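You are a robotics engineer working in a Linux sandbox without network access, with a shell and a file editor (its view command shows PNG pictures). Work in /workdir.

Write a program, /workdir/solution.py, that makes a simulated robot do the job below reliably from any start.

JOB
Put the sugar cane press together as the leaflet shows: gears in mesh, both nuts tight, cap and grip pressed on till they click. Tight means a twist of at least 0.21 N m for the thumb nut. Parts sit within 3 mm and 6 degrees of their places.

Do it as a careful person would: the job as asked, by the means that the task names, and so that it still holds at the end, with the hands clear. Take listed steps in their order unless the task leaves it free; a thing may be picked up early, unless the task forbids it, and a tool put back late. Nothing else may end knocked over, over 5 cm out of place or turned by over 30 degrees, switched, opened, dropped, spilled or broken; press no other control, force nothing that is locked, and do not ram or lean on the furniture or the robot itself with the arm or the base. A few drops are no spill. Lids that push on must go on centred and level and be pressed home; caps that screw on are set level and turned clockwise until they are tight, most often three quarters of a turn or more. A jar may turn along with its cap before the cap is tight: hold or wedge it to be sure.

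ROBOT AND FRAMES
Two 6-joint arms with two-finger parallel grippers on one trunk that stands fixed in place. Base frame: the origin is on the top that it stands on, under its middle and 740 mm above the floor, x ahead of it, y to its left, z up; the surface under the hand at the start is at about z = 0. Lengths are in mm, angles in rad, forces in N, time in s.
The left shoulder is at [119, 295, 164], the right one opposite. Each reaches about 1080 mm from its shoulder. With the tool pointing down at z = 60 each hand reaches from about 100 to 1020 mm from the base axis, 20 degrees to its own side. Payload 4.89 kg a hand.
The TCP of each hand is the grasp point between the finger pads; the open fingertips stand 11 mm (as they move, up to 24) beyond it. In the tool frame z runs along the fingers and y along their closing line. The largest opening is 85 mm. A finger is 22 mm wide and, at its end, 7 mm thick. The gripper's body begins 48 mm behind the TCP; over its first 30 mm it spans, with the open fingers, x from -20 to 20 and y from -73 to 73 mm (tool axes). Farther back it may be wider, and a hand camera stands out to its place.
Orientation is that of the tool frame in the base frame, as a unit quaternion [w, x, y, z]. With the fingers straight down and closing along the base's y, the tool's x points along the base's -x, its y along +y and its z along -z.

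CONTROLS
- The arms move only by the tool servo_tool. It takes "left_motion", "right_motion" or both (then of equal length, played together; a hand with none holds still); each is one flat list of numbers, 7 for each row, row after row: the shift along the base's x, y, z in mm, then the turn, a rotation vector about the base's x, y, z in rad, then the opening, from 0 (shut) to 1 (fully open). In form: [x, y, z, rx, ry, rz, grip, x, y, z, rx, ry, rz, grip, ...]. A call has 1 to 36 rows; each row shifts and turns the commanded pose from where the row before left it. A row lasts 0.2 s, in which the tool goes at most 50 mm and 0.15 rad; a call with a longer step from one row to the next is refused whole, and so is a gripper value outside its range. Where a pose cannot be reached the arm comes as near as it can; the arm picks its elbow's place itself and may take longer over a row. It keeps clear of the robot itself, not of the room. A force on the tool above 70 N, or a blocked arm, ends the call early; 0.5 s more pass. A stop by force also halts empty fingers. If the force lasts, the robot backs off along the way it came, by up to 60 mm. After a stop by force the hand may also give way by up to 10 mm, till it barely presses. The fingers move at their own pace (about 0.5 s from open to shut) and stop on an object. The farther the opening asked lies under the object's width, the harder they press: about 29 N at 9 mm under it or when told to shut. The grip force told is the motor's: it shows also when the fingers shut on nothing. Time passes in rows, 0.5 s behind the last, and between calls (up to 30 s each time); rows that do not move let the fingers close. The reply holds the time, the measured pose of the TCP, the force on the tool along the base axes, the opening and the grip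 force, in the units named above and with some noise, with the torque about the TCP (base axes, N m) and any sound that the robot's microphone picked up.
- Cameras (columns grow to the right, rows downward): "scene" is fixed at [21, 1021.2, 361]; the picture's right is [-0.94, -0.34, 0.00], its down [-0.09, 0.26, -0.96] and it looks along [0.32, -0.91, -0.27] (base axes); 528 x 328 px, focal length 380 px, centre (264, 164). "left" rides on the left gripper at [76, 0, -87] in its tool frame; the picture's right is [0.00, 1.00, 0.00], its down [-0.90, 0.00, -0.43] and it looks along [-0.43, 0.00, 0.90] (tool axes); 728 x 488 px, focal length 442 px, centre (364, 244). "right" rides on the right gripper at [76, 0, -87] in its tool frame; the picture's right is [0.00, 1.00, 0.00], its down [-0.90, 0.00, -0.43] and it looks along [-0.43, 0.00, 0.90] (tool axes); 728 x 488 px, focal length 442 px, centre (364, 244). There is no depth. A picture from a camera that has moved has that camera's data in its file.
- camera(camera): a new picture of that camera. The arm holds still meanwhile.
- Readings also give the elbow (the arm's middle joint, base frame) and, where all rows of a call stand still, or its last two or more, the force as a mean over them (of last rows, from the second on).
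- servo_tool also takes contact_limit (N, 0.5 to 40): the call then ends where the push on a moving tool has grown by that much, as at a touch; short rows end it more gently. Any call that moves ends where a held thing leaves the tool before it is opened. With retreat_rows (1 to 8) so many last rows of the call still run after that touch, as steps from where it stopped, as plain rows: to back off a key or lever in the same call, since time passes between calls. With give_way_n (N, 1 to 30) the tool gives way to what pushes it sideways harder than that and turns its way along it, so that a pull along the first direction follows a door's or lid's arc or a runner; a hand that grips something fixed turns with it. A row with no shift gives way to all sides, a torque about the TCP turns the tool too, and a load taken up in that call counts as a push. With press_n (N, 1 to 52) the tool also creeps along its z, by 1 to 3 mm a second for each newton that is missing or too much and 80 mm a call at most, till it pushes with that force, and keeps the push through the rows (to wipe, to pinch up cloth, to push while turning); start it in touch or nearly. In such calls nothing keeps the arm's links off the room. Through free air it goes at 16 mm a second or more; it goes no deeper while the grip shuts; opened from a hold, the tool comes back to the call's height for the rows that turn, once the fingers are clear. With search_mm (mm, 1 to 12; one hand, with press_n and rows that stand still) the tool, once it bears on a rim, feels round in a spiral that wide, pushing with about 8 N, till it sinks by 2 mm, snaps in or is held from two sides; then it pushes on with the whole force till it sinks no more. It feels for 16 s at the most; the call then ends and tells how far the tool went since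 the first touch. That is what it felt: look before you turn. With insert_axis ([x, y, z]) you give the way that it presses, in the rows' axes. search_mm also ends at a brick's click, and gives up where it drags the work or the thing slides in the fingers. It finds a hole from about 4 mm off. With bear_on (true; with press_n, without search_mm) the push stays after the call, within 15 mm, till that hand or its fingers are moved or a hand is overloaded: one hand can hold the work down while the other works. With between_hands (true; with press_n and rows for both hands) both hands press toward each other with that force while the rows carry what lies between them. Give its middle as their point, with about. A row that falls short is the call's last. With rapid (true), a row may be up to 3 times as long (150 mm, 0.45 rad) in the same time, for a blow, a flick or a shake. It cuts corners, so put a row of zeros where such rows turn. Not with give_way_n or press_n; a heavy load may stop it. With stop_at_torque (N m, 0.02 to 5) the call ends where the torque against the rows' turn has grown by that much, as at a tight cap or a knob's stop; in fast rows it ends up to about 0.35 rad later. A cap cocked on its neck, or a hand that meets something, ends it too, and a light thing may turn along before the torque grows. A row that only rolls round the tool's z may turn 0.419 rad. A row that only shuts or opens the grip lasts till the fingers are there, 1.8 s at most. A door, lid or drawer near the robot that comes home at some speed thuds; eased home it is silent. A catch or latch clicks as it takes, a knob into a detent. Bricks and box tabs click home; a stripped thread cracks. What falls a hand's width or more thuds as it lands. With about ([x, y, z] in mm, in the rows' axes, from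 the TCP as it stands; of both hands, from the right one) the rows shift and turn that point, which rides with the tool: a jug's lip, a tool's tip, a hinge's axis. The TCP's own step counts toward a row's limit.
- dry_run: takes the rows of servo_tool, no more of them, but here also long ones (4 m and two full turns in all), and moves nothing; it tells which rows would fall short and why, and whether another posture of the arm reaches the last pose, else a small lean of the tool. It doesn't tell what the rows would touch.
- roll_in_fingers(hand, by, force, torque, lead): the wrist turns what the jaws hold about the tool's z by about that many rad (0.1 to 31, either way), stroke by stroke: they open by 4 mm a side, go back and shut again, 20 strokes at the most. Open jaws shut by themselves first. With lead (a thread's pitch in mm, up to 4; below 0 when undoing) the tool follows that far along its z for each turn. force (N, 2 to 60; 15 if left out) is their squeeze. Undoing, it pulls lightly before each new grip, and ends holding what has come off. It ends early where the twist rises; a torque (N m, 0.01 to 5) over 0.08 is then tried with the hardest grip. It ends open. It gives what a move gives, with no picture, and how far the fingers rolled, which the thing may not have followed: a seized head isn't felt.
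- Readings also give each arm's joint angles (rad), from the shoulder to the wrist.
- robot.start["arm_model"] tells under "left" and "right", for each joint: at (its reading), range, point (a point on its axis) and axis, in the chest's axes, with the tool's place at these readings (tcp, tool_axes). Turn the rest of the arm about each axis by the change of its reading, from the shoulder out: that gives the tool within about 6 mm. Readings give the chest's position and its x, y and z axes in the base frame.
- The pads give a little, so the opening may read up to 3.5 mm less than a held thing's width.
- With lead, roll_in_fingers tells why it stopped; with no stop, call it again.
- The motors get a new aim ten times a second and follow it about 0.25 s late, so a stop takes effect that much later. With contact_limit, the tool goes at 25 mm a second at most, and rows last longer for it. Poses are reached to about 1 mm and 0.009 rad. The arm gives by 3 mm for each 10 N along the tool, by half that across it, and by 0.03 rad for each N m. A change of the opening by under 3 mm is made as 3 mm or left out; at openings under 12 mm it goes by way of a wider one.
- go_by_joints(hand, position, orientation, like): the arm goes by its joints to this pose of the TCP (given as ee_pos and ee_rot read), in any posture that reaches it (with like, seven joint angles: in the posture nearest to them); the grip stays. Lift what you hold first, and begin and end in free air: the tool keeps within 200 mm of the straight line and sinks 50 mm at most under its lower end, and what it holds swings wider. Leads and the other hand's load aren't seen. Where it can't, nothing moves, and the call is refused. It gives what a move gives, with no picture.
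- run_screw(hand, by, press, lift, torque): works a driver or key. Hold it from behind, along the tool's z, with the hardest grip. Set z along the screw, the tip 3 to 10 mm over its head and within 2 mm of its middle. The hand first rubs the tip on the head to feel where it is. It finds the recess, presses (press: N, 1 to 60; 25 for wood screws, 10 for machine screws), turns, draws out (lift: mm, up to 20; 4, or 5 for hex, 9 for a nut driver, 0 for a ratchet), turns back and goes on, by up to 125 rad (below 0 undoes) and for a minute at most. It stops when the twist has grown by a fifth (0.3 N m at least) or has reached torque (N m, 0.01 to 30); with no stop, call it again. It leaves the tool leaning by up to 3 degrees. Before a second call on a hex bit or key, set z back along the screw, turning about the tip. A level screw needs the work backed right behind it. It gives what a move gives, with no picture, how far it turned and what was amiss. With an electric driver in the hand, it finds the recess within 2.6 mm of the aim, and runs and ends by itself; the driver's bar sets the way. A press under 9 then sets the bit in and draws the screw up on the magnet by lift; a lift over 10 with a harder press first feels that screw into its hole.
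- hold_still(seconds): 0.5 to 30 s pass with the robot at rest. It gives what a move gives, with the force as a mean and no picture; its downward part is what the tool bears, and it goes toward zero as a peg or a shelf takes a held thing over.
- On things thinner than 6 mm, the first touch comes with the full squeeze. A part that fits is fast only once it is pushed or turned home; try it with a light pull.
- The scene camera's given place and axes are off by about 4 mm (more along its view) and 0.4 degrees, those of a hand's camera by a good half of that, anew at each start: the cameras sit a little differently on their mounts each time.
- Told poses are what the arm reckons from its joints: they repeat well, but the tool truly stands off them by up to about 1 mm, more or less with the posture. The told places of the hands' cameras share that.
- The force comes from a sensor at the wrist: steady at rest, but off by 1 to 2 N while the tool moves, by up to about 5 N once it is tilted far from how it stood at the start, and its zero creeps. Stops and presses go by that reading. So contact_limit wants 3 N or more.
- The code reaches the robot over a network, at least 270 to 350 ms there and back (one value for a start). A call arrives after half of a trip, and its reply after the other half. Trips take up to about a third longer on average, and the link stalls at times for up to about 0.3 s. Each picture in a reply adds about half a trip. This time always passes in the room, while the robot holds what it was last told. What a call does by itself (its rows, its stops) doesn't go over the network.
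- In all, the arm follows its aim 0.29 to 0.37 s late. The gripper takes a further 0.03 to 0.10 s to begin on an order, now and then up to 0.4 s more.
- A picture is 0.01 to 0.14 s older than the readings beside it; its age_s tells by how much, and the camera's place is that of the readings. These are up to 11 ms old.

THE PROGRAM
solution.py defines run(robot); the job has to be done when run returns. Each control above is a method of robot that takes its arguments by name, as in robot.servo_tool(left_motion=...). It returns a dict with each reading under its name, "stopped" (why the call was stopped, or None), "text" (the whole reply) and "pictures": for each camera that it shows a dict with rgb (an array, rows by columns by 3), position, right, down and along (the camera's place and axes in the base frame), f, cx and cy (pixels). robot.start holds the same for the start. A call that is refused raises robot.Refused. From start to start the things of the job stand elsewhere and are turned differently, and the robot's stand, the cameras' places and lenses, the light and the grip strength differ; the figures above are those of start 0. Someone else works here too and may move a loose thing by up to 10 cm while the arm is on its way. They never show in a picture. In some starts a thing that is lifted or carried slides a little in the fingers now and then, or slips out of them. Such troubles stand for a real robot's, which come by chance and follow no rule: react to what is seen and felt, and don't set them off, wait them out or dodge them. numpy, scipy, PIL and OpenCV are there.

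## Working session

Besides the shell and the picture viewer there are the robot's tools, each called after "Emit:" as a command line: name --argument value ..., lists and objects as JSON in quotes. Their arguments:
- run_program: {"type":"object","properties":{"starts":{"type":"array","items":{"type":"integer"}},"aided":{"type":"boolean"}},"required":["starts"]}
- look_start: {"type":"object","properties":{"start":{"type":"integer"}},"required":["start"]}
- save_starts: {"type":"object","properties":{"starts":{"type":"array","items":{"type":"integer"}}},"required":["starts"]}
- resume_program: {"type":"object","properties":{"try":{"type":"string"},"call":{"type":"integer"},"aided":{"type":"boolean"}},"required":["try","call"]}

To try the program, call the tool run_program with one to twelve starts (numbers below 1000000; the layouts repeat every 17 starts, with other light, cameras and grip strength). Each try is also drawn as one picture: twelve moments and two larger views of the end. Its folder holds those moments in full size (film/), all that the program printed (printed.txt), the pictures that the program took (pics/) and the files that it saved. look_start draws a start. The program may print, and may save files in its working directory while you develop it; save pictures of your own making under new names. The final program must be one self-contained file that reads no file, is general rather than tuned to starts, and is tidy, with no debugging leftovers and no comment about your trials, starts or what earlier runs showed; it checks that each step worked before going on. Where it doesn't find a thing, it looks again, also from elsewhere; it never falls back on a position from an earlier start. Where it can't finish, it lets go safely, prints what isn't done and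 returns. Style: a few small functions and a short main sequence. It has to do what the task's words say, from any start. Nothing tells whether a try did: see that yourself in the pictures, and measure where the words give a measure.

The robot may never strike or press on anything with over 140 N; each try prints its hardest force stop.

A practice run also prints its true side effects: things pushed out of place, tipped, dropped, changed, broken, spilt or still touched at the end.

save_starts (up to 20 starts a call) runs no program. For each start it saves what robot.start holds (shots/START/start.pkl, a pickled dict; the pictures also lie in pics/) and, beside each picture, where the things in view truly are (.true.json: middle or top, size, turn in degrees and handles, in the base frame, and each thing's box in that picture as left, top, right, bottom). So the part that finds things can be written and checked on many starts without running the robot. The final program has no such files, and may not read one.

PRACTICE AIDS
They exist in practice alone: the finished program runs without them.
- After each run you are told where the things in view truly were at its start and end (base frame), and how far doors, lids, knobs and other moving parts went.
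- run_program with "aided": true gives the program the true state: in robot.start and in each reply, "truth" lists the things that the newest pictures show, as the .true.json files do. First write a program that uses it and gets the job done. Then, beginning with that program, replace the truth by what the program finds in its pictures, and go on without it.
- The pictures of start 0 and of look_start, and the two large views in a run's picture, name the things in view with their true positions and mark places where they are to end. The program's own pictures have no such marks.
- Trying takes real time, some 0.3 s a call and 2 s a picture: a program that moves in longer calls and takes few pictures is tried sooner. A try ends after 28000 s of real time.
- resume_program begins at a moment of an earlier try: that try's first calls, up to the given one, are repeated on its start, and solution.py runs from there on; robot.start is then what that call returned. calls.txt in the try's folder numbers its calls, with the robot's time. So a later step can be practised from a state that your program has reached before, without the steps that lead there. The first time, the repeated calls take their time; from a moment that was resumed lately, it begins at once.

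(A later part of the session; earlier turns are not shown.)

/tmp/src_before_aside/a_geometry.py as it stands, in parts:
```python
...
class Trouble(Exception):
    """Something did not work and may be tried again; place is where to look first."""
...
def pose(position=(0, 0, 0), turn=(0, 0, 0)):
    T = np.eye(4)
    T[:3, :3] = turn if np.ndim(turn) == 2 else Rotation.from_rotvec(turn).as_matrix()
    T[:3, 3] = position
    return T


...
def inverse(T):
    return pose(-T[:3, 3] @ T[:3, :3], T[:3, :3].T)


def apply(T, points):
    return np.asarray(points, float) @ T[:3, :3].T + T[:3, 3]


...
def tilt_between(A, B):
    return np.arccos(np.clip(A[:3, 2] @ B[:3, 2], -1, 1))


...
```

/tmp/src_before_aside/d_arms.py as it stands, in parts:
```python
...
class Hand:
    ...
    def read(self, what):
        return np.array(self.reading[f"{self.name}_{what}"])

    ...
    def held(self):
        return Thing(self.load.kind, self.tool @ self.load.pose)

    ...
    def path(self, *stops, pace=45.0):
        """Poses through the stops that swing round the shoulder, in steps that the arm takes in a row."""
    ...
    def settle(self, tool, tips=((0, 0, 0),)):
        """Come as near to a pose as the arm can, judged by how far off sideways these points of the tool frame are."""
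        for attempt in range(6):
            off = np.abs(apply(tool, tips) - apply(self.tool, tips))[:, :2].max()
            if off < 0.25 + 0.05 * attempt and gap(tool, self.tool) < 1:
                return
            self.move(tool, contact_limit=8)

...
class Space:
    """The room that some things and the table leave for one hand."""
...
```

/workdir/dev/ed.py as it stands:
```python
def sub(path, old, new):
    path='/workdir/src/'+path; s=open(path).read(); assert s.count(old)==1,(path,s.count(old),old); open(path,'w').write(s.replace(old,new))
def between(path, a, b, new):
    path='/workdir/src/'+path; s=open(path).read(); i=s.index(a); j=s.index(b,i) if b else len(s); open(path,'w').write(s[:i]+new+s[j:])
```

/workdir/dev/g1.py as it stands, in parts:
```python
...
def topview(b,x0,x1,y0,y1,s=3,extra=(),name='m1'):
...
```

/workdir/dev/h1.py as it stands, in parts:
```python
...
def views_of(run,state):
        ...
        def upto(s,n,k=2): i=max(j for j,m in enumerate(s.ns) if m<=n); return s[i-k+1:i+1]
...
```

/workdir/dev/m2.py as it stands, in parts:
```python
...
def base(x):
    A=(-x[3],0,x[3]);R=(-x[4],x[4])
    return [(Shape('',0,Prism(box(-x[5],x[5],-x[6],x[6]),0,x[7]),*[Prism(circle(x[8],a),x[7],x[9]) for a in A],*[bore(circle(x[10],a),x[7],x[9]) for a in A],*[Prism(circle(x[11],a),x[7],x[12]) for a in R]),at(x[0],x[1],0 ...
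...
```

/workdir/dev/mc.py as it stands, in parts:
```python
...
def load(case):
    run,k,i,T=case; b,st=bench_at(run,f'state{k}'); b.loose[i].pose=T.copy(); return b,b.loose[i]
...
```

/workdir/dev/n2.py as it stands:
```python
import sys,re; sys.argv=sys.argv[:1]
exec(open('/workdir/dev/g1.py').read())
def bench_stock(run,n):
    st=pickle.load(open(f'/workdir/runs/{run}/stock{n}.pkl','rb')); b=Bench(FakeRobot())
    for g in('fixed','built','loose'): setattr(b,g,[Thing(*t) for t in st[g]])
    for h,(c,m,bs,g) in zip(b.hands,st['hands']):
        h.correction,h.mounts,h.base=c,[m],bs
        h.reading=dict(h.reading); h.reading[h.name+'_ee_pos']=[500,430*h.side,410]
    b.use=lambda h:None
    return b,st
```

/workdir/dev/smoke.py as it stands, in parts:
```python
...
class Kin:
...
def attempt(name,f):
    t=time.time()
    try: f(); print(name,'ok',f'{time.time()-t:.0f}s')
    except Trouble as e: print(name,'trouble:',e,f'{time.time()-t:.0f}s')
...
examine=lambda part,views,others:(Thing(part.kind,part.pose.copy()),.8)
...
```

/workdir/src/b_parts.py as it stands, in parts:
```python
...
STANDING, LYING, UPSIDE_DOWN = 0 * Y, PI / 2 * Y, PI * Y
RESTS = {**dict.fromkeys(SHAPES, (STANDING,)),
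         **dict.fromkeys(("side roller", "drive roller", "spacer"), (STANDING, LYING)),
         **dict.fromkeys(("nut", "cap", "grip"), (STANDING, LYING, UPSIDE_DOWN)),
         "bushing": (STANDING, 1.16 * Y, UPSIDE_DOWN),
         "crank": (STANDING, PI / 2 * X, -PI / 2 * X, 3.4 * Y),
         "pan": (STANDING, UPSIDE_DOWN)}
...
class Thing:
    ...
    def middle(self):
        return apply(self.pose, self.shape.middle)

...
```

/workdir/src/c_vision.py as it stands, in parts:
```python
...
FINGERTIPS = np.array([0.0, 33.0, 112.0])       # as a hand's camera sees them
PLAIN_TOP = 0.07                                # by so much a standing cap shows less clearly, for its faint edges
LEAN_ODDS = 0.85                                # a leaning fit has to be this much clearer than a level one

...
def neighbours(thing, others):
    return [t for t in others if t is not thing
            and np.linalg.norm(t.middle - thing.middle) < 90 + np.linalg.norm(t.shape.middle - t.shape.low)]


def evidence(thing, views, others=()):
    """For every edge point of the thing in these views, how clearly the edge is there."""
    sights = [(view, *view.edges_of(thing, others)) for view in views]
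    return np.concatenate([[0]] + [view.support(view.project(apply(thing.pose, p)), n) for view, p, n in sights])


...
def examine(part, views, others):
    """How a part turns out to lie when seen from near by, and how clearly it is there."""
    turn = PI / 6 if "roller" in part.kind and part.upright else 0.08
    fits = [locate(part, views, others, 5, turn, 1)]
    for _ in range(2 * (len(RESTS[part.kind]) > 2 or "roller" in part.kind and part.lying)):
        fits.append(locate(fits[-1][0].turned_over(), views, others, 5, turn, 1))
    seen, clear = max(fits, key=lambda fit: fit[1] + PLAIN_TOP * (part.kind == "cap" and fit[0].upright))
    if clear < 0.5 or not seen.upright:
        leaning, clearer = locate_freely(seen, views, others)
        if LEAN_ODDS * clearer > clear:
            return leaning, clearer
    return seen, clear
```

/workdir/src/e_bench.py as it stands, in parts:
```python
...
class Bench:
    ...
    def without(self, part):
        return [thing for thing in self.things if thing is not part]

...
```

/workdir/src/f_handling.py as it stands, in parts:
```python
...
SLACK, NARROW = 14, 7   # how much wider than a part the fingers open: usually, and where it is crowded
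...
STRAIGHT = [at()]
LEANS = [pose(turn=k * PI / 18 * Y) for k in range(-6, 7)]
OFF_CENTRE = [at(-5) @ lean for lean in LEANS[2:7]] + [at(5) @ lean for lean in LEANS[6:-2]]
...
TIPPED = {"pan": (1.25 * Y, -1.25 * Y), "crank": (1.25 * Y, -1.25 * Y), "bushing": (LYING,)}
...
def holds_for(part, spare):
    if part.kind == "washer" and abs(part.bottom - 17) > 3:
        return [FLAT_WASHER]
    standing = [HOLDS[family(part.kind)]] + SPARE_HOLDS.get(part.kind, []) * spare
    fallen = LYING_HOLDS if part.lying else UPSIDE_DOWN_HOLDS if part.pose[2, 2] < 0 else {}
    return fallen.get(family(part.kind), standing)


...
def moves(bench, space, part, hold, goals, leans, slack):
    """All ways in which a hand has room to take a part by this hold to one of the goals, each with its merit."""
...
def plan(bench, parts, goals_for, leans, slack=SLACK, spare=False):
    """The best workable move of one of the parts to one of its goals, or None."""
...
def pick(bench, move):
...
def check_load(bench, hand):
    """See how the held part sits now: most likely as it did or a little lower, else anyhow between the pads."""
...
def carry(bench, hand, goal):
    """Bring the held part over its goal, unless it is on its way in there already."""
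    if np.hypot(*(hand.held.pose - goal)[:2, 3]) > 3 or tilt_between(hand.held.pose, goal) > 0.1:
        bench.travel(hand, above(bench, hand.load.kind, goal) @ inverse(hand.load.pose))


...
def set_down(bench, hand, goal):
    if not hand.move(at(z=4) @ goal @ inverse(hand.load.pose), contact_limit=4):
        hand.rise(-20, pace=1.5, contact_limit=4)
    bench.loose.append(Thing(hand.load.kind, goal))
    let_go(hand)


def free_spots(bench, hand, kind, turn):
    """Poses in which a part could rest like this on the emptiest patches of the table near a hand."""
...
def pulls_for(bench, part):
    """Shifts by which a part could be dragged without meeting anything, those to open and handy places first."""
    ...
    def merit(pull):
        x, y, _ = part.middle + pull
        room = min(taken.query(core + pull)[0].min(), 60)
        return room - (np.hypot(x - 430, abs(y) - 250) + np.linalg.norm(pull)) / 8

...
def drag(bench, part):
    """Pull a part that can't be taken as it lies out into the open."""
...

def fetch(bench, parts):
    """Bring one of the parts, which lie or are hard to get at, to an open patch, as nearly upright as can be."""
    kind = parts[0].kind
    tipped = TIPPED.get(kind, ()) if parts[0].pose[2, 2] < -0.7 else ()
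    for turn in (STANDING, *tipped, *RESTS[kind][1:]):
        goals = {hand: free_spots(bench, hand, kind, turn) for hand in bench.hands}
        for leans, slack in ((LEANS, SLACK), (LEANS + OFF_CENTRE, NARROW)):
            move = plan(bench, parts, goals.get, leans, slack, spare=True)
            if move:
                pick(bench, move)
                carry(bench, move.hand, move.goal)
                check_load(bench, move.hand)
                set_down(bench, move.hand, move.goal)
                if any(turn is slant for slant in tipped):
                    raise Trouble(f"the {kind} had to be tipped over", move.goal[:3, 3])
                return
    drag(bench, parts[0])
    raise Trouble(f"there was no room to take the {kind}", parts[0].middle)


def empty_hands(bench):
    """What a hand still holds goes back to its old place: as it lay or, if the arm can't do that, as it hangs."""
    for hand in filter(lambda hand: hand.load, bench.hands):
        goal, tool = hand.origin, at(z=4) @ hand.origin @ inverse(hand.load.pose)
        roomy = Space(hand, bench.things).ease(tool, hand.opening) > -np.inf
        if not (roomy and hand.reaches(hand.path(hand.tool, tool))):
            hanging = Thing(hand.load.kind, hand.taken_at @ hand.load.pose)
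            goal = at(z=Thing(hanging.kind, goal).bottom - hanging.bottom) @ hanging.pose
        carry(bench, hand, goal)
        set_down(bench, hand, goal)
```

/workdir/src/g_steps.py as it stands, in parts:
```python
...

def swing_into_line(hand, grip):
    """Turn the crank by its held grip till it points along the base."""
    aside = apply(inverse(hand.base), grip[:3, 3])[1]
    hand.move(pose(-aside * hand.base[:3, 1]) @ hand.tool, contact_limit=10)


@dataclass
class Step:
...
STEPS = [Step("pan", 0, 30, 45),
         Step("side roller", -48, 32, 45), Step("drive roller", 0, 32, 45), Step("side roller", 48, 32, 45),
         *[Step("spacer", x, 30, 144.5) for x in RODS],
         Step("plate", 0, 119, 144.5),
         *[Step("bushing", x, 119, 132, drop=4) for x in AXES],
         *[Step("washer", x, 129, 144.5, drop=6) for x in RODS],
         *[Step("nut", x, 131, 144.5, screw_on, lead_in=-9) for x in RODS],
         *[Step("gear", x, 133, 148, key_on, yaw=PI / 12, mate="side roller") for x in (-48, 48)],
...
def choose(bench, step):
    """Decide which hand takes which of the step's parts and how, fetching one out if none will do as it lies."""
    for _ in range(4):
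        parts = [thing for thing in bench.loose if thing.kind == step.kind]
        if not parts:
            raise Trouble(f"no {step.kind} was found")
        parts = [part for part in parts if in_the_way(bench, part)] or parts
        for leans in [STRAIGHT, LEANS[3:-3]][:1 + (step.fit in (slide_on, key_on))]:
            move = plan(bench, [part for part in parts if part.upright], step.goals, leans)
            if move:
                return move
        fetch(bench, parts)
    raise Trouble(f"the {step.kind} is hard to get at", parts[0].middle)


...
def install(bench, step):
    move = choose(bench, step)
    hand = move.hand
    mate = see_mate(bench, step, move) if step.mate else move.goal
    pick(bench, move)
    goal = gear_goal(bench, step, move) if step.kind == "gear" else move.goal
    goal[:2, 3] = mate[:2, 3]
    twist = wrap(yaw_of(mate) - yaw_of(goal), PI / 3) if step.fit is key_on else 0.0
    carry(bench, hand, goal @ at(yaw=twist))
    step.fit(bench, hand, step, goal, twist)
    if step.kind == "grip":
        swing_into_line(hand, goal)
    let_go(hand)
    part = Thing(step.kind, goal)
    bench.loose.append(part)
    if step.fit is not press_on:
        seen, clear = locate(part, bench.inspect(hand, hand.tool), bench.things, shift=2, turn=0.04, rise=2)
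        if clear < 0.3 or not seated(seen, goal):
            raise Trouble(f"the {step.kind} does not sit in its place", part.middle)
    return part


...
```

```bash
cd /workdir && python3 - <<'E'
import sys; sys.path.insert(0,'dev')
from ed import *
sub('c_vision.py','''PLAIN_TOP = 0.07                                # by so much a standing cap shows less clearly, for its faint edges
''','''FAINT = 0.12                                    # an edge that shows more clearly than this is taken to be there
''')
sub('c_vision.py','''    seen, clear = max(fits, key=lambda fit: fit[1] + PLAIN_TOP * (part.kind == "cap" and fit[0].upright))
''','''    seen, clear = max(fits, key=lambda fit: (evidence(fit[0], views, neighbours(part, others)) - FAINT).sum())
''')
sub('g_steps.py','screw_on, lead_in=-9)','screw_on)')
between('g_steps.py','def swing_into_line','@dataclass','''def swing_into_line(hand):
    """Turn the crank by its held grip till it points along the base."""
    aside = apply(inverse(hand.base), hand.held.middle)[1]
    hand.settle(pose(-aside * hand.base[:3, 1]) @ hand.tool)


''')
sub('g_steps.py','swing_into_line(hand, goal)','swing_into_line(hand)')
sub('g_steps.py','fetch(bench, parts)','fetch(bench, parts, step.goals)')
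sub('f_handling.py','np.linalg.norm(pull)) / 8','np.linalg.norm(pull)) / 16')
between('f_handling.py','def fetch(','def empty_hands','''def stopovers(bench, part, spots, goals_for):
    """Those of a part's standing poses from which either hand has room to take it on to one of its goals."""
    def onward(space, placed):
        goals = np.array(goals_for(space.hand))
        return any(moves(bench, space, placed, holds_for(placed, False)[0], goals, STRAIGHT, SLACK))

    spaces = [Space(hand, bench.without(part)) for hand in bench.hands]
    return [spot for spot in spots if any(onward(space, Thing(part.kind, spot)) for space in spaces)]


def fetch(bench, parts, goals_for):
    """Bring one of the parts, which lie or are hard to get at, to an open patch, as nearly upright as can be."""
    kind = parts[0].kind
    tipped = TIPPED.get(kind, ()) if parts[0].pose[2, 2] < -0.7 else ()
    for choice, turn in enumerate((STANDING, STANDING, *tipped, *RESTS[kind][1:])):
        spots = {hand: free_spots(bench, hand, kind, turn) for hand in bench.hands}
        if choice == 0:
            spots = {hand: stopovers(bench, parts[0], spots[hand], goals_for) for hand in bench.hands}
        for leans, slack in ((LEANS, SLACK), (LEANS + OFF_CENTRE, NARROW)):
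            move = plan(bench, parts, spots.get, leans, slack, spare=True)
            if move:
                pick(bench, move)
                carry(bench, move.hand, move.goal)
                check_load(bench, move.hand)
                set_down(bench, move.hand, move.goal)
                if any(turn is slant for slant in tipped):
                    raise Trouble(f"the {kind} had to be tipped over", move.goal[:3, 3])
                return
    drag(bench, parts[0])
    raise Trouble(f"there was no room to take the {kind}", parts[0].middle)


''')
E
grep -n "fetch" dev/smoke.py dev/mc.py dev/main4.py; cat dev/smoke.py | head -70; cat dev/mc.py
```

```text
dev/smoke.py:32:_f=fetch
dev/smoke.py:33:def fetch(b,parts):
dev/smoke.py:35:    finally: print('    fetch ->',b.loose[-1].kind,b.loose[-1].middle.round(),'tilt',np.degrees(tilt_between(b.loose[-1].pose,np.eye(4))).round())
"""kinematic stand-in for the robot: catches Python errors in the rarely used paths"""
__name__='x'; exec(open('/workdir/dev/h1.py').read())
RGB=np.array(Image.open(sorted(glob.glob('/workdir/runs/024_start12/pics/*left.png'))[5]).convert('RGB'))
class Kin:
    start=FakeRobot.start; Refused=RuntimeError; width=20
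    def __init__(s): s.r=dict(s.start); s.r['stopped']=None; s.r['text']=''
    def dry_run(s,**k): return {'text':'every row is in reach'}
    def T(s,h): return pose(s.r[h+'_ee_pos'],Rotation.from_quat(np.roll(s.r[h+'_ee_rot'],-1)).as_matrix())
    def servo_tool(s,**k):
        h='left' if 'left_motion' in k else 'right'; T=s.T(h); s.r=dict(s.r)
        for row in np.reshape(k[h+'_motion'],(-1,7)):
            assert np.linalg.norm(row[:3])<=50 and np.linalg.norm(row[3:6])<=.15
            T=pose(T[:3,3]+row[:3],Rotation.from_rotvec(row[3:6]).as_matrix()@T[:3,:3])
        s.r[h+'_ee_pos']=T[:3,3]; s.r[h+'_ee_rot']=np.roll(Rotation.from_matrix(T[:3,:3]).as_quat(),1); s.r[h+'_opening']=max(row[6]*85,s.width); s.r[h+'_grip_force']=20
        return s.r
    def camera(s,camera):
        C=s.T(camera)@H().mount
        return {'pictures':{camera:dict(rgb=RGB,f=442,cx=364,cy=244,position=C[:3,3],right=C[:3,0],down=C[:3,1],along=C[:3,2])}}
def fresh(state='state9'):
    b,st=bench_at('024_start9',state); del b.use; k=Kin()
    for h in b.hands: h.robot=k; k.r[h.name+'_ee_pos']=[500,430*h.side,410]
    for h in b.hands: h.reading=k.r
    return b,k
def attempt(name,f):
    t=time.time()
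    try: f(); print(name,'ok',f'{time.time()-t:.0f}s')
    except Trouble as e: print(name,'trouble:',e,f'{time.time()-t:.0f}s')
_examine=examine
examine=lambda part,views,others:(Thing(part.kind,part.pose.copy()),.8)

_cl=check_load; check_load=lambda *a:None
_f=fetch
def fetch(b,parts):
    try: _f(b,parts)
    finally: print('    fetch ->',b.loose[-1].kind,b.loose[-1].middle.round(),'tilt',np.degrees(tilt_between(b.loose[-1].pose,np.eye(4))).round())
if len(sys.argv)<2:
  b,k=fresh(); w=[t for t in b.loose if t.kind=='washer'][0]; w.pose=free_spots(b,b.hands[0],'washer',STANDING)[0]; k.width=24; b.loose=[t for t in b.loose if t is w or t.kind!='washer']
  attempt('flat washer',lambda:pick(b,choose(b,STEPS[10])))
  for kind in('pan','crank','nut','cap','bushing','grip'):
    for turn in RESTS[kind][1:]:
        b,k=fresh('state0' if kind=='pan' else 'state9'); w=[t for t in b.loose if t.kind==kind][0]; b.loose=[t for t in b.loose if t is w or t.kind!=kind]; w.pose=at(*w.middle[:2],0,yaw_of(w.pose))@resting(kind,turn)
        _p=pick
        def pick(b,m): k.width=m.hold.width; _p(b,m); 
        attempt(f'{kind} {turn}',lambda:choose(b,[s for s in STEPS if s.kind==kind][0])); pick=_p
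"""Monte Carlo: can a fallen part be taken? usage: mc.py make | mc.py test [only failures of last]"""
import sys; MODE=sys.argv[1:]
exec(open('/workdir/dev/n2.py').read())
RUNS=['032_start%d'%k for k in(24,26,27,28,30,31)]+['027_start%d'%k for k in(18,19,22,23)]+['026_start%d'%k for k in(12,15,16,17,20,21)]
def touches(t,others):
    for o in others:
        if o.kind=='leaflet':
            if o.shape.holds(apply(inverse(o.pose),t.skin+.3*Z)).any(): return True
        elif np.linalg.norm(o.middle[:2]-t.middle[:2])<320 and (o.shape.holds(apply(inverse(o.pose),t.skin+.3*Z)).any() or t.shape.holds(apply(inverse(t.pose),o.skin+.3*Z)).any() or overlaps(t,[o])): return True
    return False
def make(N=1200):
    rng=np.random.default_rng(1); cases=[]
    while len(cases)<N:
        run,k=RUNS[rng.integers(len(RUNS))],rng.integers(20)
        try: b,st=bench_at(run,f'state{k}')
        except FileNotFoundError: continue
        step=STEPS[k]; parts=[i for i,t in enumerate(b.loose) if t.kind==step.kind]
        if not parts: continue
        i=parts[rng.integers(len(parts))]; part=b.loose[i]; goal=step.goals(b.hands[0])[0][:2,3]
        s=0 if rng.random()<.65 else min(1,rng.random()*1.4); drop=part.middle[:2]*(1-s)+goal*s
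        rests=RESTS[step.kind]; turn=rests[rng.integers(len(rests))]; spread=60 if (turn.any() or step.kind in('nut','bushing','cap')) else 25
        d=rng.normal(size=2)*spread; yaw=rng.uniform(0,2*PI); others=b.without(part); best=None
        for f in np.linspace(0,1,2+int(np.linalg.norm(d)/2)):
            t=Thing(step.kind,at(*(drop+f*d),0,yaw)@resting(step.kind,turn))
            if not touches(t,others):
                if best is None and f>0: best=t if f>.999 else False; continue
                best=t
            elif best: break
        if best and -40<best.middle[0]<790 and abs(best.middle[1])<730: cases.append((run,k,i,best.pose))
    pickle.dump(cases,open('/workdir/dev/mc_cases.pkl','wb'))
def load(case):
    run,k,i,T=case; b,st=bench_at(run,f'state{k}'); b.loose[i].pose=T.copy(); return b,b.loose[i]
def takeable(b,part):
    for slack in (NARROW,):
        for hand in sorted(b.hands,key=lambda h:-h.side*part.middle[1]):
            space=Space(hand,b.without(part))
            for hold in holds_for(part,True):
                for tool in grasps(part,hold,sorted(LEANS+OFF_CENTRE,key=lambda T:-T[0,0])):
                    o=hold.width+slack
                    if space.ease(at(z=3*(hold is FLAT_WASHER))@tool,o)>-np.inf and min(space.room(T,o).min() for T in hand.path(clear_of(part,tool,o),tool,pace=8)[:-1])>=1: return True
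    return False
def why(b,part):
    d=[(cKDTree(o.skin).query(part.skin)[0].min(),o.kind) for o in b.without(part)]; return ' '.join(f'{k}:{x:.0f}' for x,k in sorted(d)[:2])
if MODE[:1]==['make']: make()
if MODE[:1]==['test']:
    cases=pickle.load(open('/workdir/dev/mc_cases.pkl','rb')); idx=pickle.load(open('/workdir/dev/mc_bad.pkl','rb')) if len(MODE)>1 else range(len(cases)); bad=[]
    for j in idx:
        b,part=load(cases[j])
        if not takeable(b,part): bad.append(j); print(j,cases[j][0][4:],part.kind,part.middle[:2].round(),'tilt',round(np.degrees(tilt_between(part.pose,np.eye(4)))),why(b,part),flush=True)
    print(len(bad),'of',len(cases))
    if len(MODE)==1: pickle.dump(bad,open('/workdir/dev/mc_bad.pkl','wb'))
if MODE[:1]==['drag']:
    src=open('/workdir/dev/smoke.py').read(); exec(src[src.index('RGB='):src.index('def fresh')])
    cases=pickle.load(open('/workdir/dev/mc_cases.pkl','rb')); idx=[int(a) for a in MODE[1:]] or [int(l.split()[0]) for l in open('/tmp/mc.txt') if 'tilt' in l]
    _tow=tow; out=[]
    def tow(b,h,tool,opening,pull): out.append(f"{'clasp' if opening else 'press'} lean{np.degrees(tilt_between(tool,DOWN)):.0f} {pull[:2].round()}"); _tow(b,h,tool,opening,pull)
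    for j in idx:
        b,part=load(cases[j]); del b.use; k=Kin(); k.width=0; out.clear(); t0=time.time(); head=f'{j} {part.kind} {part.middle[:2].round()} t{np.degrees(tilt_between(part.pose,np.eye(4))):.0f} {why(b,part)}'
        for h in b.hands: h.robot=k; k.r[h.name+'_ee_pos']=[500,430*h.side,410]
        for h in b.hands: h.reading=k.r
        ok=False
        for n in range(3):
            drag(b,part)
            if len(out)<=n: break
            ok=takeable(b,part)
            if ok: break
        print('ok ' if ok else 'BAD',head,out,f'{time.time()-t0:.0f}s',flush=True)
```

```bash
cd /workdir
sed -i 's/^def fetch(b,parts):/def fetch(b,parts,g):/; s/try: _f(b,parts)/try: _f(b,parts,g)/' dev/smoke.py
cat > /tmp/t7.py <<'E'
import sys; sys.argv=['x','y']
exec(open('/workdir/dev/smoke.py').read())
exec(open('/workdir/dev/n2.py').read().split('\n',2)[2])
def go(run,n,k_step):
    b,st=bench_stock(run,n); del b.use; k=Kin()
    for h in b.hands: h.robot=k; k.r[h.name+'_ee_pos']=[500,430*h.side,410]
    for h in b.hands: h.reading=k.r
    global pick
    _p=pick
    def pick(b,m): k.width=m.hold.width; _p(b,m)
    def f():
        m=choose(b,STEPS[k_step]); print('   final',m.hand.name,m.part.middle.round())
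    attempt(f'{run} {n}',f); pick=_p
    return b
for n in(430,805,898,999,1428):
    try: b=go('034_start37',n,5)
    except FileNotFoundError as e: print(e)
E
ls runs/034_start37/stock* | head -14 | tr '\n' ' '; (python3 /tmp/t7.py 2>&1 | tail -30) & (ls /tmp/mc.txt && timeout 500 python3 dev/mc.py drag > /tmp/mcd.txt 2>&1; cut -c1-3 /tmp/mcd.txt | sort | uniq -c; grep BAD /tmp/mcd.txt | cut -c1-170); wait
```

```text
runs/034_start37/stock1130.pkl runs/034_start37/stock1208.pkl runs/034_start37/stock1315.pkl runs/034_start37/stock1428.pkl runs/034_start37/stock1592.pkl runs/034_start37/stock169.pkl runs/034_start37/stock1720.pkl runs/034_start37/stock1886.pkl runs/034_start37/stock2040.pkl runs/034_start37/stock2194.pkl runs/034_start37/stock2357.pkl runs/034_start37/stock2515.pkl runs/034_start37/stock2597.pkl runs/034_start37/stock2755.pkl /tmp/mc.txt
    fetch -> spacer [445. 150.  10.] tilt 90.0
034_start37 430 trouble: there was no room to take the spacer 34s
    fetch -> spacer [260. 170.  44.] tilt 0.0
   final right [260. 170.  44.]
034_start37 805 ok 4s
    fetch -> spacer [260. 170.  44.] tilt 0.0
   final right [260. 170.  44.]
034_start37 898 ok 4s
    fetch -> spacer [260. 170.  44.] tilt 0.0
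   final right [260. 170.  44.]
034_start37 999 ok 2s
    fetch -> spacer [260. 170.  44.] tilt 0.0
   final right [260. 170.  44.]
034_start37 1428 ok 3s
      8 BAD
     43 ok 
BAD 15 cap [217.   1.] t90 pan:10 base:17 [] 11s
BAD 259 nut [330. 141.] t180 base:1 pan:16 [] 7s
BAD 429 bushing [316.  13.] t180 bushing:2 base:14 [] 8s
BAD 593 bushing [328.  -2.] t180 base:1 pan:16 [] 8s
BAD 613 bushing [324.  56.] t0 base:6 pan:16 [] 8s
BAD 718 cap [326. -59.] t180 base:9 pan:14 [] 14s
BAD 791 bushing [329.   6.] t180 base:1 pan:16 [] 10s
BAD 1020 bushing [329. -16.] t0 base:2 pan:16 [] 7s
```

```bash
cd /workdir && cat > /tmp/t8.py <<'E'
exec(open('/workdir/dev/n2.py').read())
b,st=bench_stock('034_start37',430); part=[t for t in b.loose if t.kind=='spacer'][0]
print(np.round(pulls_for(b,part))[:,:2].tolist())
topview(b,280,600,-60,420,s=2)
E
python3 /tmp/t8.py
```

```text
[[-5.0, 24.0]]
```

View /workdir/pics/m1.png

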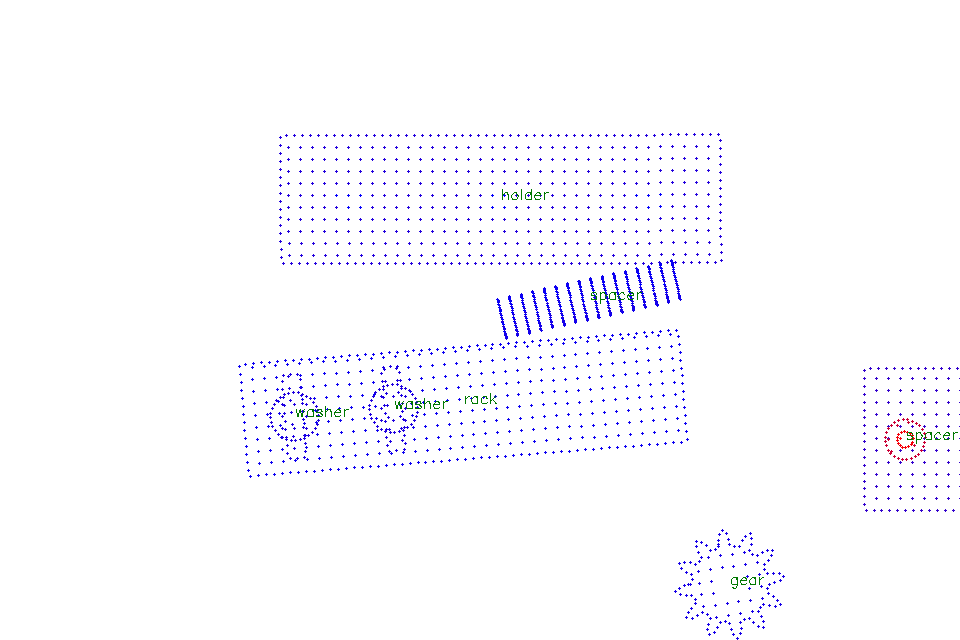

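```bash
cd /workdir && cat > /tmp/t9.py <<'E'
import sys; sys.argv=sys.argv[:1]
exec(open('/workdir/dev/g1.py').read())
D=pickle.load(open('/workdir/dev/ends.pkl','rb'))+pickle.load(open('/workdir/dev/ends2.pkl','rb'))
S=sorted(D,key=lambda d:abs(d['clear'][0]-d['clear'][1]))[:26]
for d in S:
    hs,V,st=views_of(d['run'],d['state']); vs=V.upto(d['n'],2); r=[]
    for T in d['poses']:
        seen,c=examine(Thing(d['kind'],T),vs,[]); r.append((int(tilt_between(seen.pose,d['poses'][0])>1.5),round(np.degrees(tilt_between(seen.pose,np.eye(4)))),round(c,2)))
    print(d['run'],d['n'],d['kind'],d['tilt'],r,flush=True)
E
timeout 550 python3 /tmp/t9.py 2>&1 | sed 's/np.float64//g' & timeout 550 python3 dev/smoke.py 2>&1 | grep -v "fetch ->"; wait
```

```text
034_start32 1053 cap 0.0 [(0, 0, (0.53)), (0, 0, (0.52))]
026_start8 1319 grip 90.0 [(1, 90, (0.69)), (1, 90, (0.69))]
033_start44 1215 cap 0.0 [(0, 0, (0.53)), (0, 0, (0.52))]
027_start18 896 cap 180.0 [(0, 0, (0.53)), (0, 0, (0.53))]
027_start19 809 cap 180.0 [(0, 0, (0.52)), (0, 0, (0.51))]
034_start40 676 nut 90.0 [(1, 90, (0.49)), (1, 90, (0.49))]
024_start14 862 nut 55.5 [(0, 56, (0.61)), (0, 56, (0.61))]
026_start8 4080 grip 90.0 [(1, 90, (0.38)), (1, 90, (0.38))]
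027_start19 839 cap 0.0 [(0, 0, (0.54)), (0, 0, (0.54))]
027_start14 261 cap 101.2 [(1, 90, (0.41)), (1, 90, (0.4))]
033_start36 1017 grip 90.0 [(0, 90, (0.51)), (0, 90, (0.52))]
027_start19 944 grip 0.0 [(0, 0, (0.55)), (0, 0, (0.55))]
027_start19 820 cap 0.0 [(0, 0, (0.56)), (0, 0, (0.56))]
024_start14 721 nut 36.9 [(0, 56, (0.63)), (0, 56, (0.63))]
027_start9 182 cap 0.0 [(0, 0, (0.42)), (0, 0, (0.42))]
032_start31 867 grip 90.0 [(0, 90, (0.53)), (0, 90, (0.52))]
027_start18 926 cap 0.0 [(0, 0, (0.56)), (0, 0, (0.56))]
034_start40 665 nut 90.0 [(0, 90, (0.61)), (0, 90, (0.61))]
032_start24 994 cap 0.0 [(0, 0, (0.53)), (0, 0, (0.53))]
034_start40 700 nut 0.0 [(1, 180, (0.61)), (1, 180, (0.61))]
033_start42 1115 grip 0.0 [(0, 0, (0.54)), (0, 0, (0.54))]
026_start17 2823 grip 90.0 [(1, 90, (0.57)), (1, 90, (0.57))]
026_start10 1305 cap 0.0 [(0, 0, (0.57)), (0, 0, (0.57))]
027_start11 462 nut 90.0 [(0, 90, (0.6)), (0, 90, (0.6))]
027_start19 909 grip 90.0 [(0, 90, (0.5)), (0, 90, (0.49))]
034_start34 984 grip 90.0 [(1, 90, (0.58)), (1, 90, (0.58))]
flat washer ok 1s
pan [0.   3.14 0.  ] trouble: the pan had to be tipped over 11s
crank [1.57 0.   0.  ] ok 7s
crank [-1.57 -0.   -0.  ] ok 2s
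crank [0.  3.4 0. ] trouble: the crank had to be tipped over 2s
nut [0.   1.57 0.  ] ok 2s
nut [0.   3.14 0.  ] ok 20s
cap [0.   1.57 0.  ] ok 23s
cap [0.   3.14 0.  ] ok 39s
bushing [0.   1.16 0.  ] ok 2s
bushing [0.   3.14 0.  ] trouble: the bushing had to be tipped over 27s
grip [0.   1.57 0.  ] ok 18s
grip [0.   3.14 0.  ] ok 19s
```

```bash
cd /workdir && ls && wc -l src/*.py && cat src/h_main.py && awk 'length>120' src/*.py
```

```text
dev
pics
runs
shots
solution.py
src
start0
  191 src/a_geometry.py
  145 src/b_parts.py
  378 src/c_vision.py
  198 src/d_arms.py
  155 src/e_bench.py
  393 src/f_handling.py
  227 src/g_steps.py
   33 src/h_main.py
 1720 total


# ---------------------------------------------------------------- the job

def get_ready(bench):
    for shift in RETRIES[:3]:
        try:
            return bench.get_bearings(shift)
        except Trouble as trouble:
            print(f"Looking again: {trouble}.")
    raise Trouble("the press could not be made out on the table")


def stand_back(bench):
    """Put down whatever is held and take both hands clear."""
    for action in (empty_hands, *[lambda bench, hand=hand: bench.park(hand) for hand in bench.hands]):
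        try:
            action(bench)
        except Trouble as trouble:
            print(f"While standing back: {trouble}.")


def run(robot):
    bench = Bench(robot)
    try:
        get_ready(bench)
        for step in STEPS:
            do(bench, step)
        print("The press is put together.")
    except (Trouble, robot.Refused) as trouble:
        missing = ", ".join(step.kind for step in STEPS[max(len(bench.built) - 1, 0):])
        print(f"Not done ({trouble}). Still to be put in: {missing}.")
    stand_back(bench)
```

```bash
cd /workdir && cat src/g_steps.py
```

```text
# ---------------------------------------------------------------- the leaflet's steps

TIGHT = 0.3     # N m
PITCH = 2.0
PLAY = 0.13     # of a hexagon shaft in its hole, either way
# Where a part does not go in, it is tried turned (hexagons only) and shifted along the tool's x and y.
TURNS = (0.2, -0.2, 0.4, -0.4)
SHIFTS = ((-1, 0), (1, 0), (0, 1), (0, -1), (0, 0), (-2, 0), (2, 0), (1.3, 1.3), (-1.3, -1.3), (1.3, -1.3), (-1.3, 1.3))
# How far aside the table is looked over anew, for each further try at a step.
RETRIES = (0, 40, -40, 20, -20) * 5


def enter(bench, hand, step, goal):
    """Lower the held part a little way into its fit, trying round about. Returns the turn with which it went in."""
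    tries = [(0, 0, 0)] + [(turn, 0, 0) for turn in TURNS if step.fit is key_on] + [(0, *xy) for xy in SHIFTS]
    for turn, x, y in tries:
        if (turn, x, y) == (0, 0, 0) or step.kind in ("crank", "washer"):
            check_load(bench, hand)
        if step.fit in (screw_on, press_on) and tilt_between(hand.load.pose, DOWN) > 0.07:
            raise Trouble(f"the {step.kind} has tilted in the fingers", hand.origin[:3, 3])
        start = goal @ at(z=step.entry - step.z + 2.5, yaw=turn) @ inverse(hand.load.pose) @ at(x, y)
        hand.move(start, contact_limit=6)
        hand.settle(start, [hand.load.pose[:3, 3], hand.load.middle])
        hand.rise(-7.5, pace=0.8, contact_limit=4)
        if start[2, 3] - hand.tool[2, 3] > 2.5 + step.lead_in:
            return turn
        hand.move(at(z=4) @ start)
    raise Trouble(f"the {step.kind} does not go onto its place", goal[:3, 3])


def above_seat(hand, goal):
    return hand.held.pose[2, 3] - goal[2, 3]


def push_home(hand, step, goal):
    """Lower the held part onto its seat, feeling for the fit where it sticks."""
    for allowance in (3, 5.5, 5.5):
        hand.rise(-3 - above_seat(hand, goal), pace=2.5, contact_limit=7)
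        if above_seat(hand, goal) < step.drop + allowance:
            return
        hand.follow([hand.tool], press_n=10, search_mm=3, insert_axis=[0, 0, -1])
    raise Trouble(f"the {step.kind} does not go down to its seat", goal[:3, 3])


def slide_on(bench, hand, step, goal, twist):
    enter(bench, hand, step, goal)
    push_home(hand, step, goal)


def key_on(bench, hand, step, goal, twist):
    """Slide a hexagon hole onto its shaft, and turn both into line before the part goes down."""
    twist += enter(bench, hand, step, goal @ at(yaw=twist))
    hand.rise(step.entry - step.z - 7.5 - above_seat(hand, goal), contact_limit=7)
    height = at(z=above_seat(hand, goal))
    for yaw in (-np.sign(twist) * PLAY, 0) if abs(twist) > 0.04 else ():
        hand.move(height @ goal @ at(yaw=yaw) @ inverse(hand.load.pose))
    push_home(hand, step, goal)


def screw_on(bench, hand, step, goal, twist):
    """Run a nut down its rod till the twist tells that it is tight."""
    enter(bench, hand, step, goal)
    for _ in range(4):
        hand.reading = hand.robot.roll_in_fingers(hand=hand.name, by=31, torque=TIGHT, lead=PITCH)
        if hand.reading["stopped"]:
            break
    if "rose to the torque" not in (hand.reading["stopped"] or ""):
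        let_go(hand)
        raise Trouble("the nut did not run down tight", goal[:3, 3])


def press_on(bench, hand, step, goal, twist):
    """Push a part on, harder each time, till it is heard to snap in."""
    hand.heard = ""
    enter(bench, hand, step, goal)
    hand.rise(-above_seat(hand, goal), pace=2.5, contact_limit=7)
    for force in (15, 25, 35):
        hand.follow([hand.tool] * 8, press_n=force)
        if "snap" in hand.heard or "click" in hand.heard:
            return
    raise Trouble(f"the {step.kind} did not click", goal[:3, 3])


def swing_into_line(hand):
    """Turn the crank by its held grip till it points along the base."""
    aside = apply(inverse(hand.base), hand.held.middle)[1]
    hand.settle(pose(-aside * hand.base[:3, 1]) @ hand.tool)


@dataclass
class Step:
    """Where a part belongs in the base's frame, and how it gets there.

    Its close fit begins at the height entry, and it is in once it has gone lead_in deeper. It may be let go drop above
    its seat. mate is the kind of part onto which it goes, if that has to be looked at first.
    """
    kind: str
    x: float
    z: float
    entry: float
    fit: callable = slide_on
    lead_in: float = 3.0
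    drop: float = 0.0
    yaw: float = 0.0
    mate: str = ""

    def goals(self, hand):
        period = 0 if "roller" in self.kind else SHAPES[self.kind].period
        yaws = np.arange(0, 2 * PI - 0.01, period) if period else ROUND
        return [hand.base @ at(self.x, 0, self.z, self.yaw + yaw) for yaw in yaws]


STEPS = [Step("pan", 0, 30, 45),
         Step("side roller", -48, 32, 45), Step("drive roller", 0, 32, 45), Step("side roller", 48, 32, 45),
         *[Step("spacer", x, 30, 144.5) for x in RODS],
         Step("plate", 0, 119, 144.5),
         *[Step("bushing", x, 119, 132, drop=4) for x in AXES],
         *[Step("washer", x, 129, 144.5, drop=6) for x in RODS],
         *[Step("nut", x, 131, 144.5, screw_on) for x in RODS],
         *[Step("gear", x, 133, 148, key_on, yaw=PI / 12, mate="side roller") for x in (-48, 48)],
         Step("gear", 0, 133, 157, key_on, mate="drive roller"),
         Step("crank", 0, 148, 157, key_on, mate="drive roller"),
         Step("cap", 0, 158, 166, press_on, lead_in=-9, mate="drive roller"),
         Step("grip", THROW, 158, 187.5, press_on, mate="crank")]


def choose(bench, step):
    """Decide which hand takes which of the step's parts and how, fetching one out if none will do as it lies."""
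    for _ in range(4):
        parts = [thing for thing in bench.loose if thing.kind == step.kind]
        if not parts:
            raise Trouble(f"no {step.kind} was found")
        parts = [part for part in parts if in_the_way(bench, part)] or parts
        for leans in [STRAIGHT, LEANS[3:-3]][:1 + (step.fit in (slide_on, key_on))]:
            move = plan(bench, [part for part in parts if part.upright], step.goals, leans)
            if move:
                return move
        fetch(bench, parts, step.goals)
    raise Trouble(f"the {step.kind} is hard to get at", parts[0].middle)


def in_the_way(bench, part):
    """Whether a loose part lies on the press."""
    return (abs(apply(inverse(bench.built[0].pose), part.middle)[:2]) < (140, 36)).all()


def see_mate(bench, step, move):
    """The pose of the shaft or pin onto which the part goes."""
    mates = [thing for thing in bench.built if thing.kind == step.mate]
    mate = min(mates, key=lambda thing: gap(thing.pose, move.goal))
    move.hand.open_to(move.opening)
    views = bench.inspect(move.hand, clear_of(mate, move.goal @ move.grasp, move.opening))
    others = bench.without(mate)
    seen, clear = locate(mate, views, others, shift=2.5, turn=0.1 if step.kind == "grip" else PI / 6, rise=1)
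    if clear < 0.25:
        raise Trouble(f"the {step.mate} was not seen clearly", mate.middle)
    mate.pose = seen.pose
    return seen.pose @ at(THROW * (step.kind == "grip"))


def gear_goal(bench, step, move):
    """The roomiest goal near the planned one that suits the way the held gear's hexagon is turned."""
    space = Space(move.hand, bench.things)
    goals = [goal for goal in step.goals(move.hand) if abs(wrap(yaw_of(goal) - yaw_of(move.goal))) < 0.6]
    return max(goals, key=lambda goal: space.ease(at(z=10) @ goal @ move.grasp, move.opening))


def seated(part, goal):
    """Whether a part is seen where it belongs."""
    turned = wrap(yaw_of(part.pose) - yaw_of(goal), part.shape.period) if part.shape.period > 2 else 0.0
    near = (abs(part.pose - goal)[:3, 3] < (2.5, 2.5, 4)).all()
    return near and tilt_between(part.pose, goal) < 0.07 and abs(turned) < 0.09


def install(bench, step):
    move = choose(bench, step)
    hand = move.hand
    mate = see_mate(bench, step, move) if step.mate else move.goal
    pick(bench, move)
    goal = gear_goal(bench, step, move) if step.kind == "gear" else move.goal
    goal[:2, 3] = mate[:2, 3]
    twist = wrap(yaw_of(mate) - yaw_of(goal), PI / 3) if step.fit is key_on else 0.0
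    carry(bench, hand, goal @ at(yaw=twist))
    step.fit(bench, hand, step, goal, twist)
    if step.kind == "grip":
        swing_into_line(hand)
    let_go(hand)
    part = Thing(step.kind, goal)
    bench.loose.append(part)
    if step.fit is not press_on:
        seen, clear = locate(part, bench.inspect(hand, hand.tool), bench.things, shift=2, turn=0.04, rise=2)
        if clear < 0.3 or not seated(seen, goal):
            raise Trouble(f"the {step.kind} does not sit in its place", part.middle)
    return part


def recover(bench, step, trouble, shift):
    """See where everything is after some trouble. Returns the step's part if it sits in its place after all."""
    if isinstance(trouble, Surprise):
        return None
    empty_hands(bench)
    if isinstance(trouble, Mistaken):
        bench.doubts.append(trouble.place)
    if trouble.place is not None:
        bench.look_about(trouble.place)
    goal = step.goals(bench.hands[0])[0]
    hints = [Thing(step.kind, at(z=z) @ goal) for z in (0, step.entry - step.z)]
    bench.take_stock(bench.survey(shift) + list(bench.glances), family(step.kind), hints)
    if step.fit in (slide_on, key_on):
        return next((part for part in bench.loose if part.kind == step.kind and seated(part, goal)), None)


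def do(bench, step):
    """Carry out a step, as often as it takes."""
    bench.tried, bench.doubts, trouble = [], [], None
    for shift in (None, *RETRIES):
        try:
            part = trouble and recover(bench, step, trouble, shift) or install(bench, step)
        except Trouble as error:
            trouble = error
            print(f"Trying again: {trouble}.")
        else:
            bench.loose.remove(part)
            return bench.built.append(part)
    raise trouble
```

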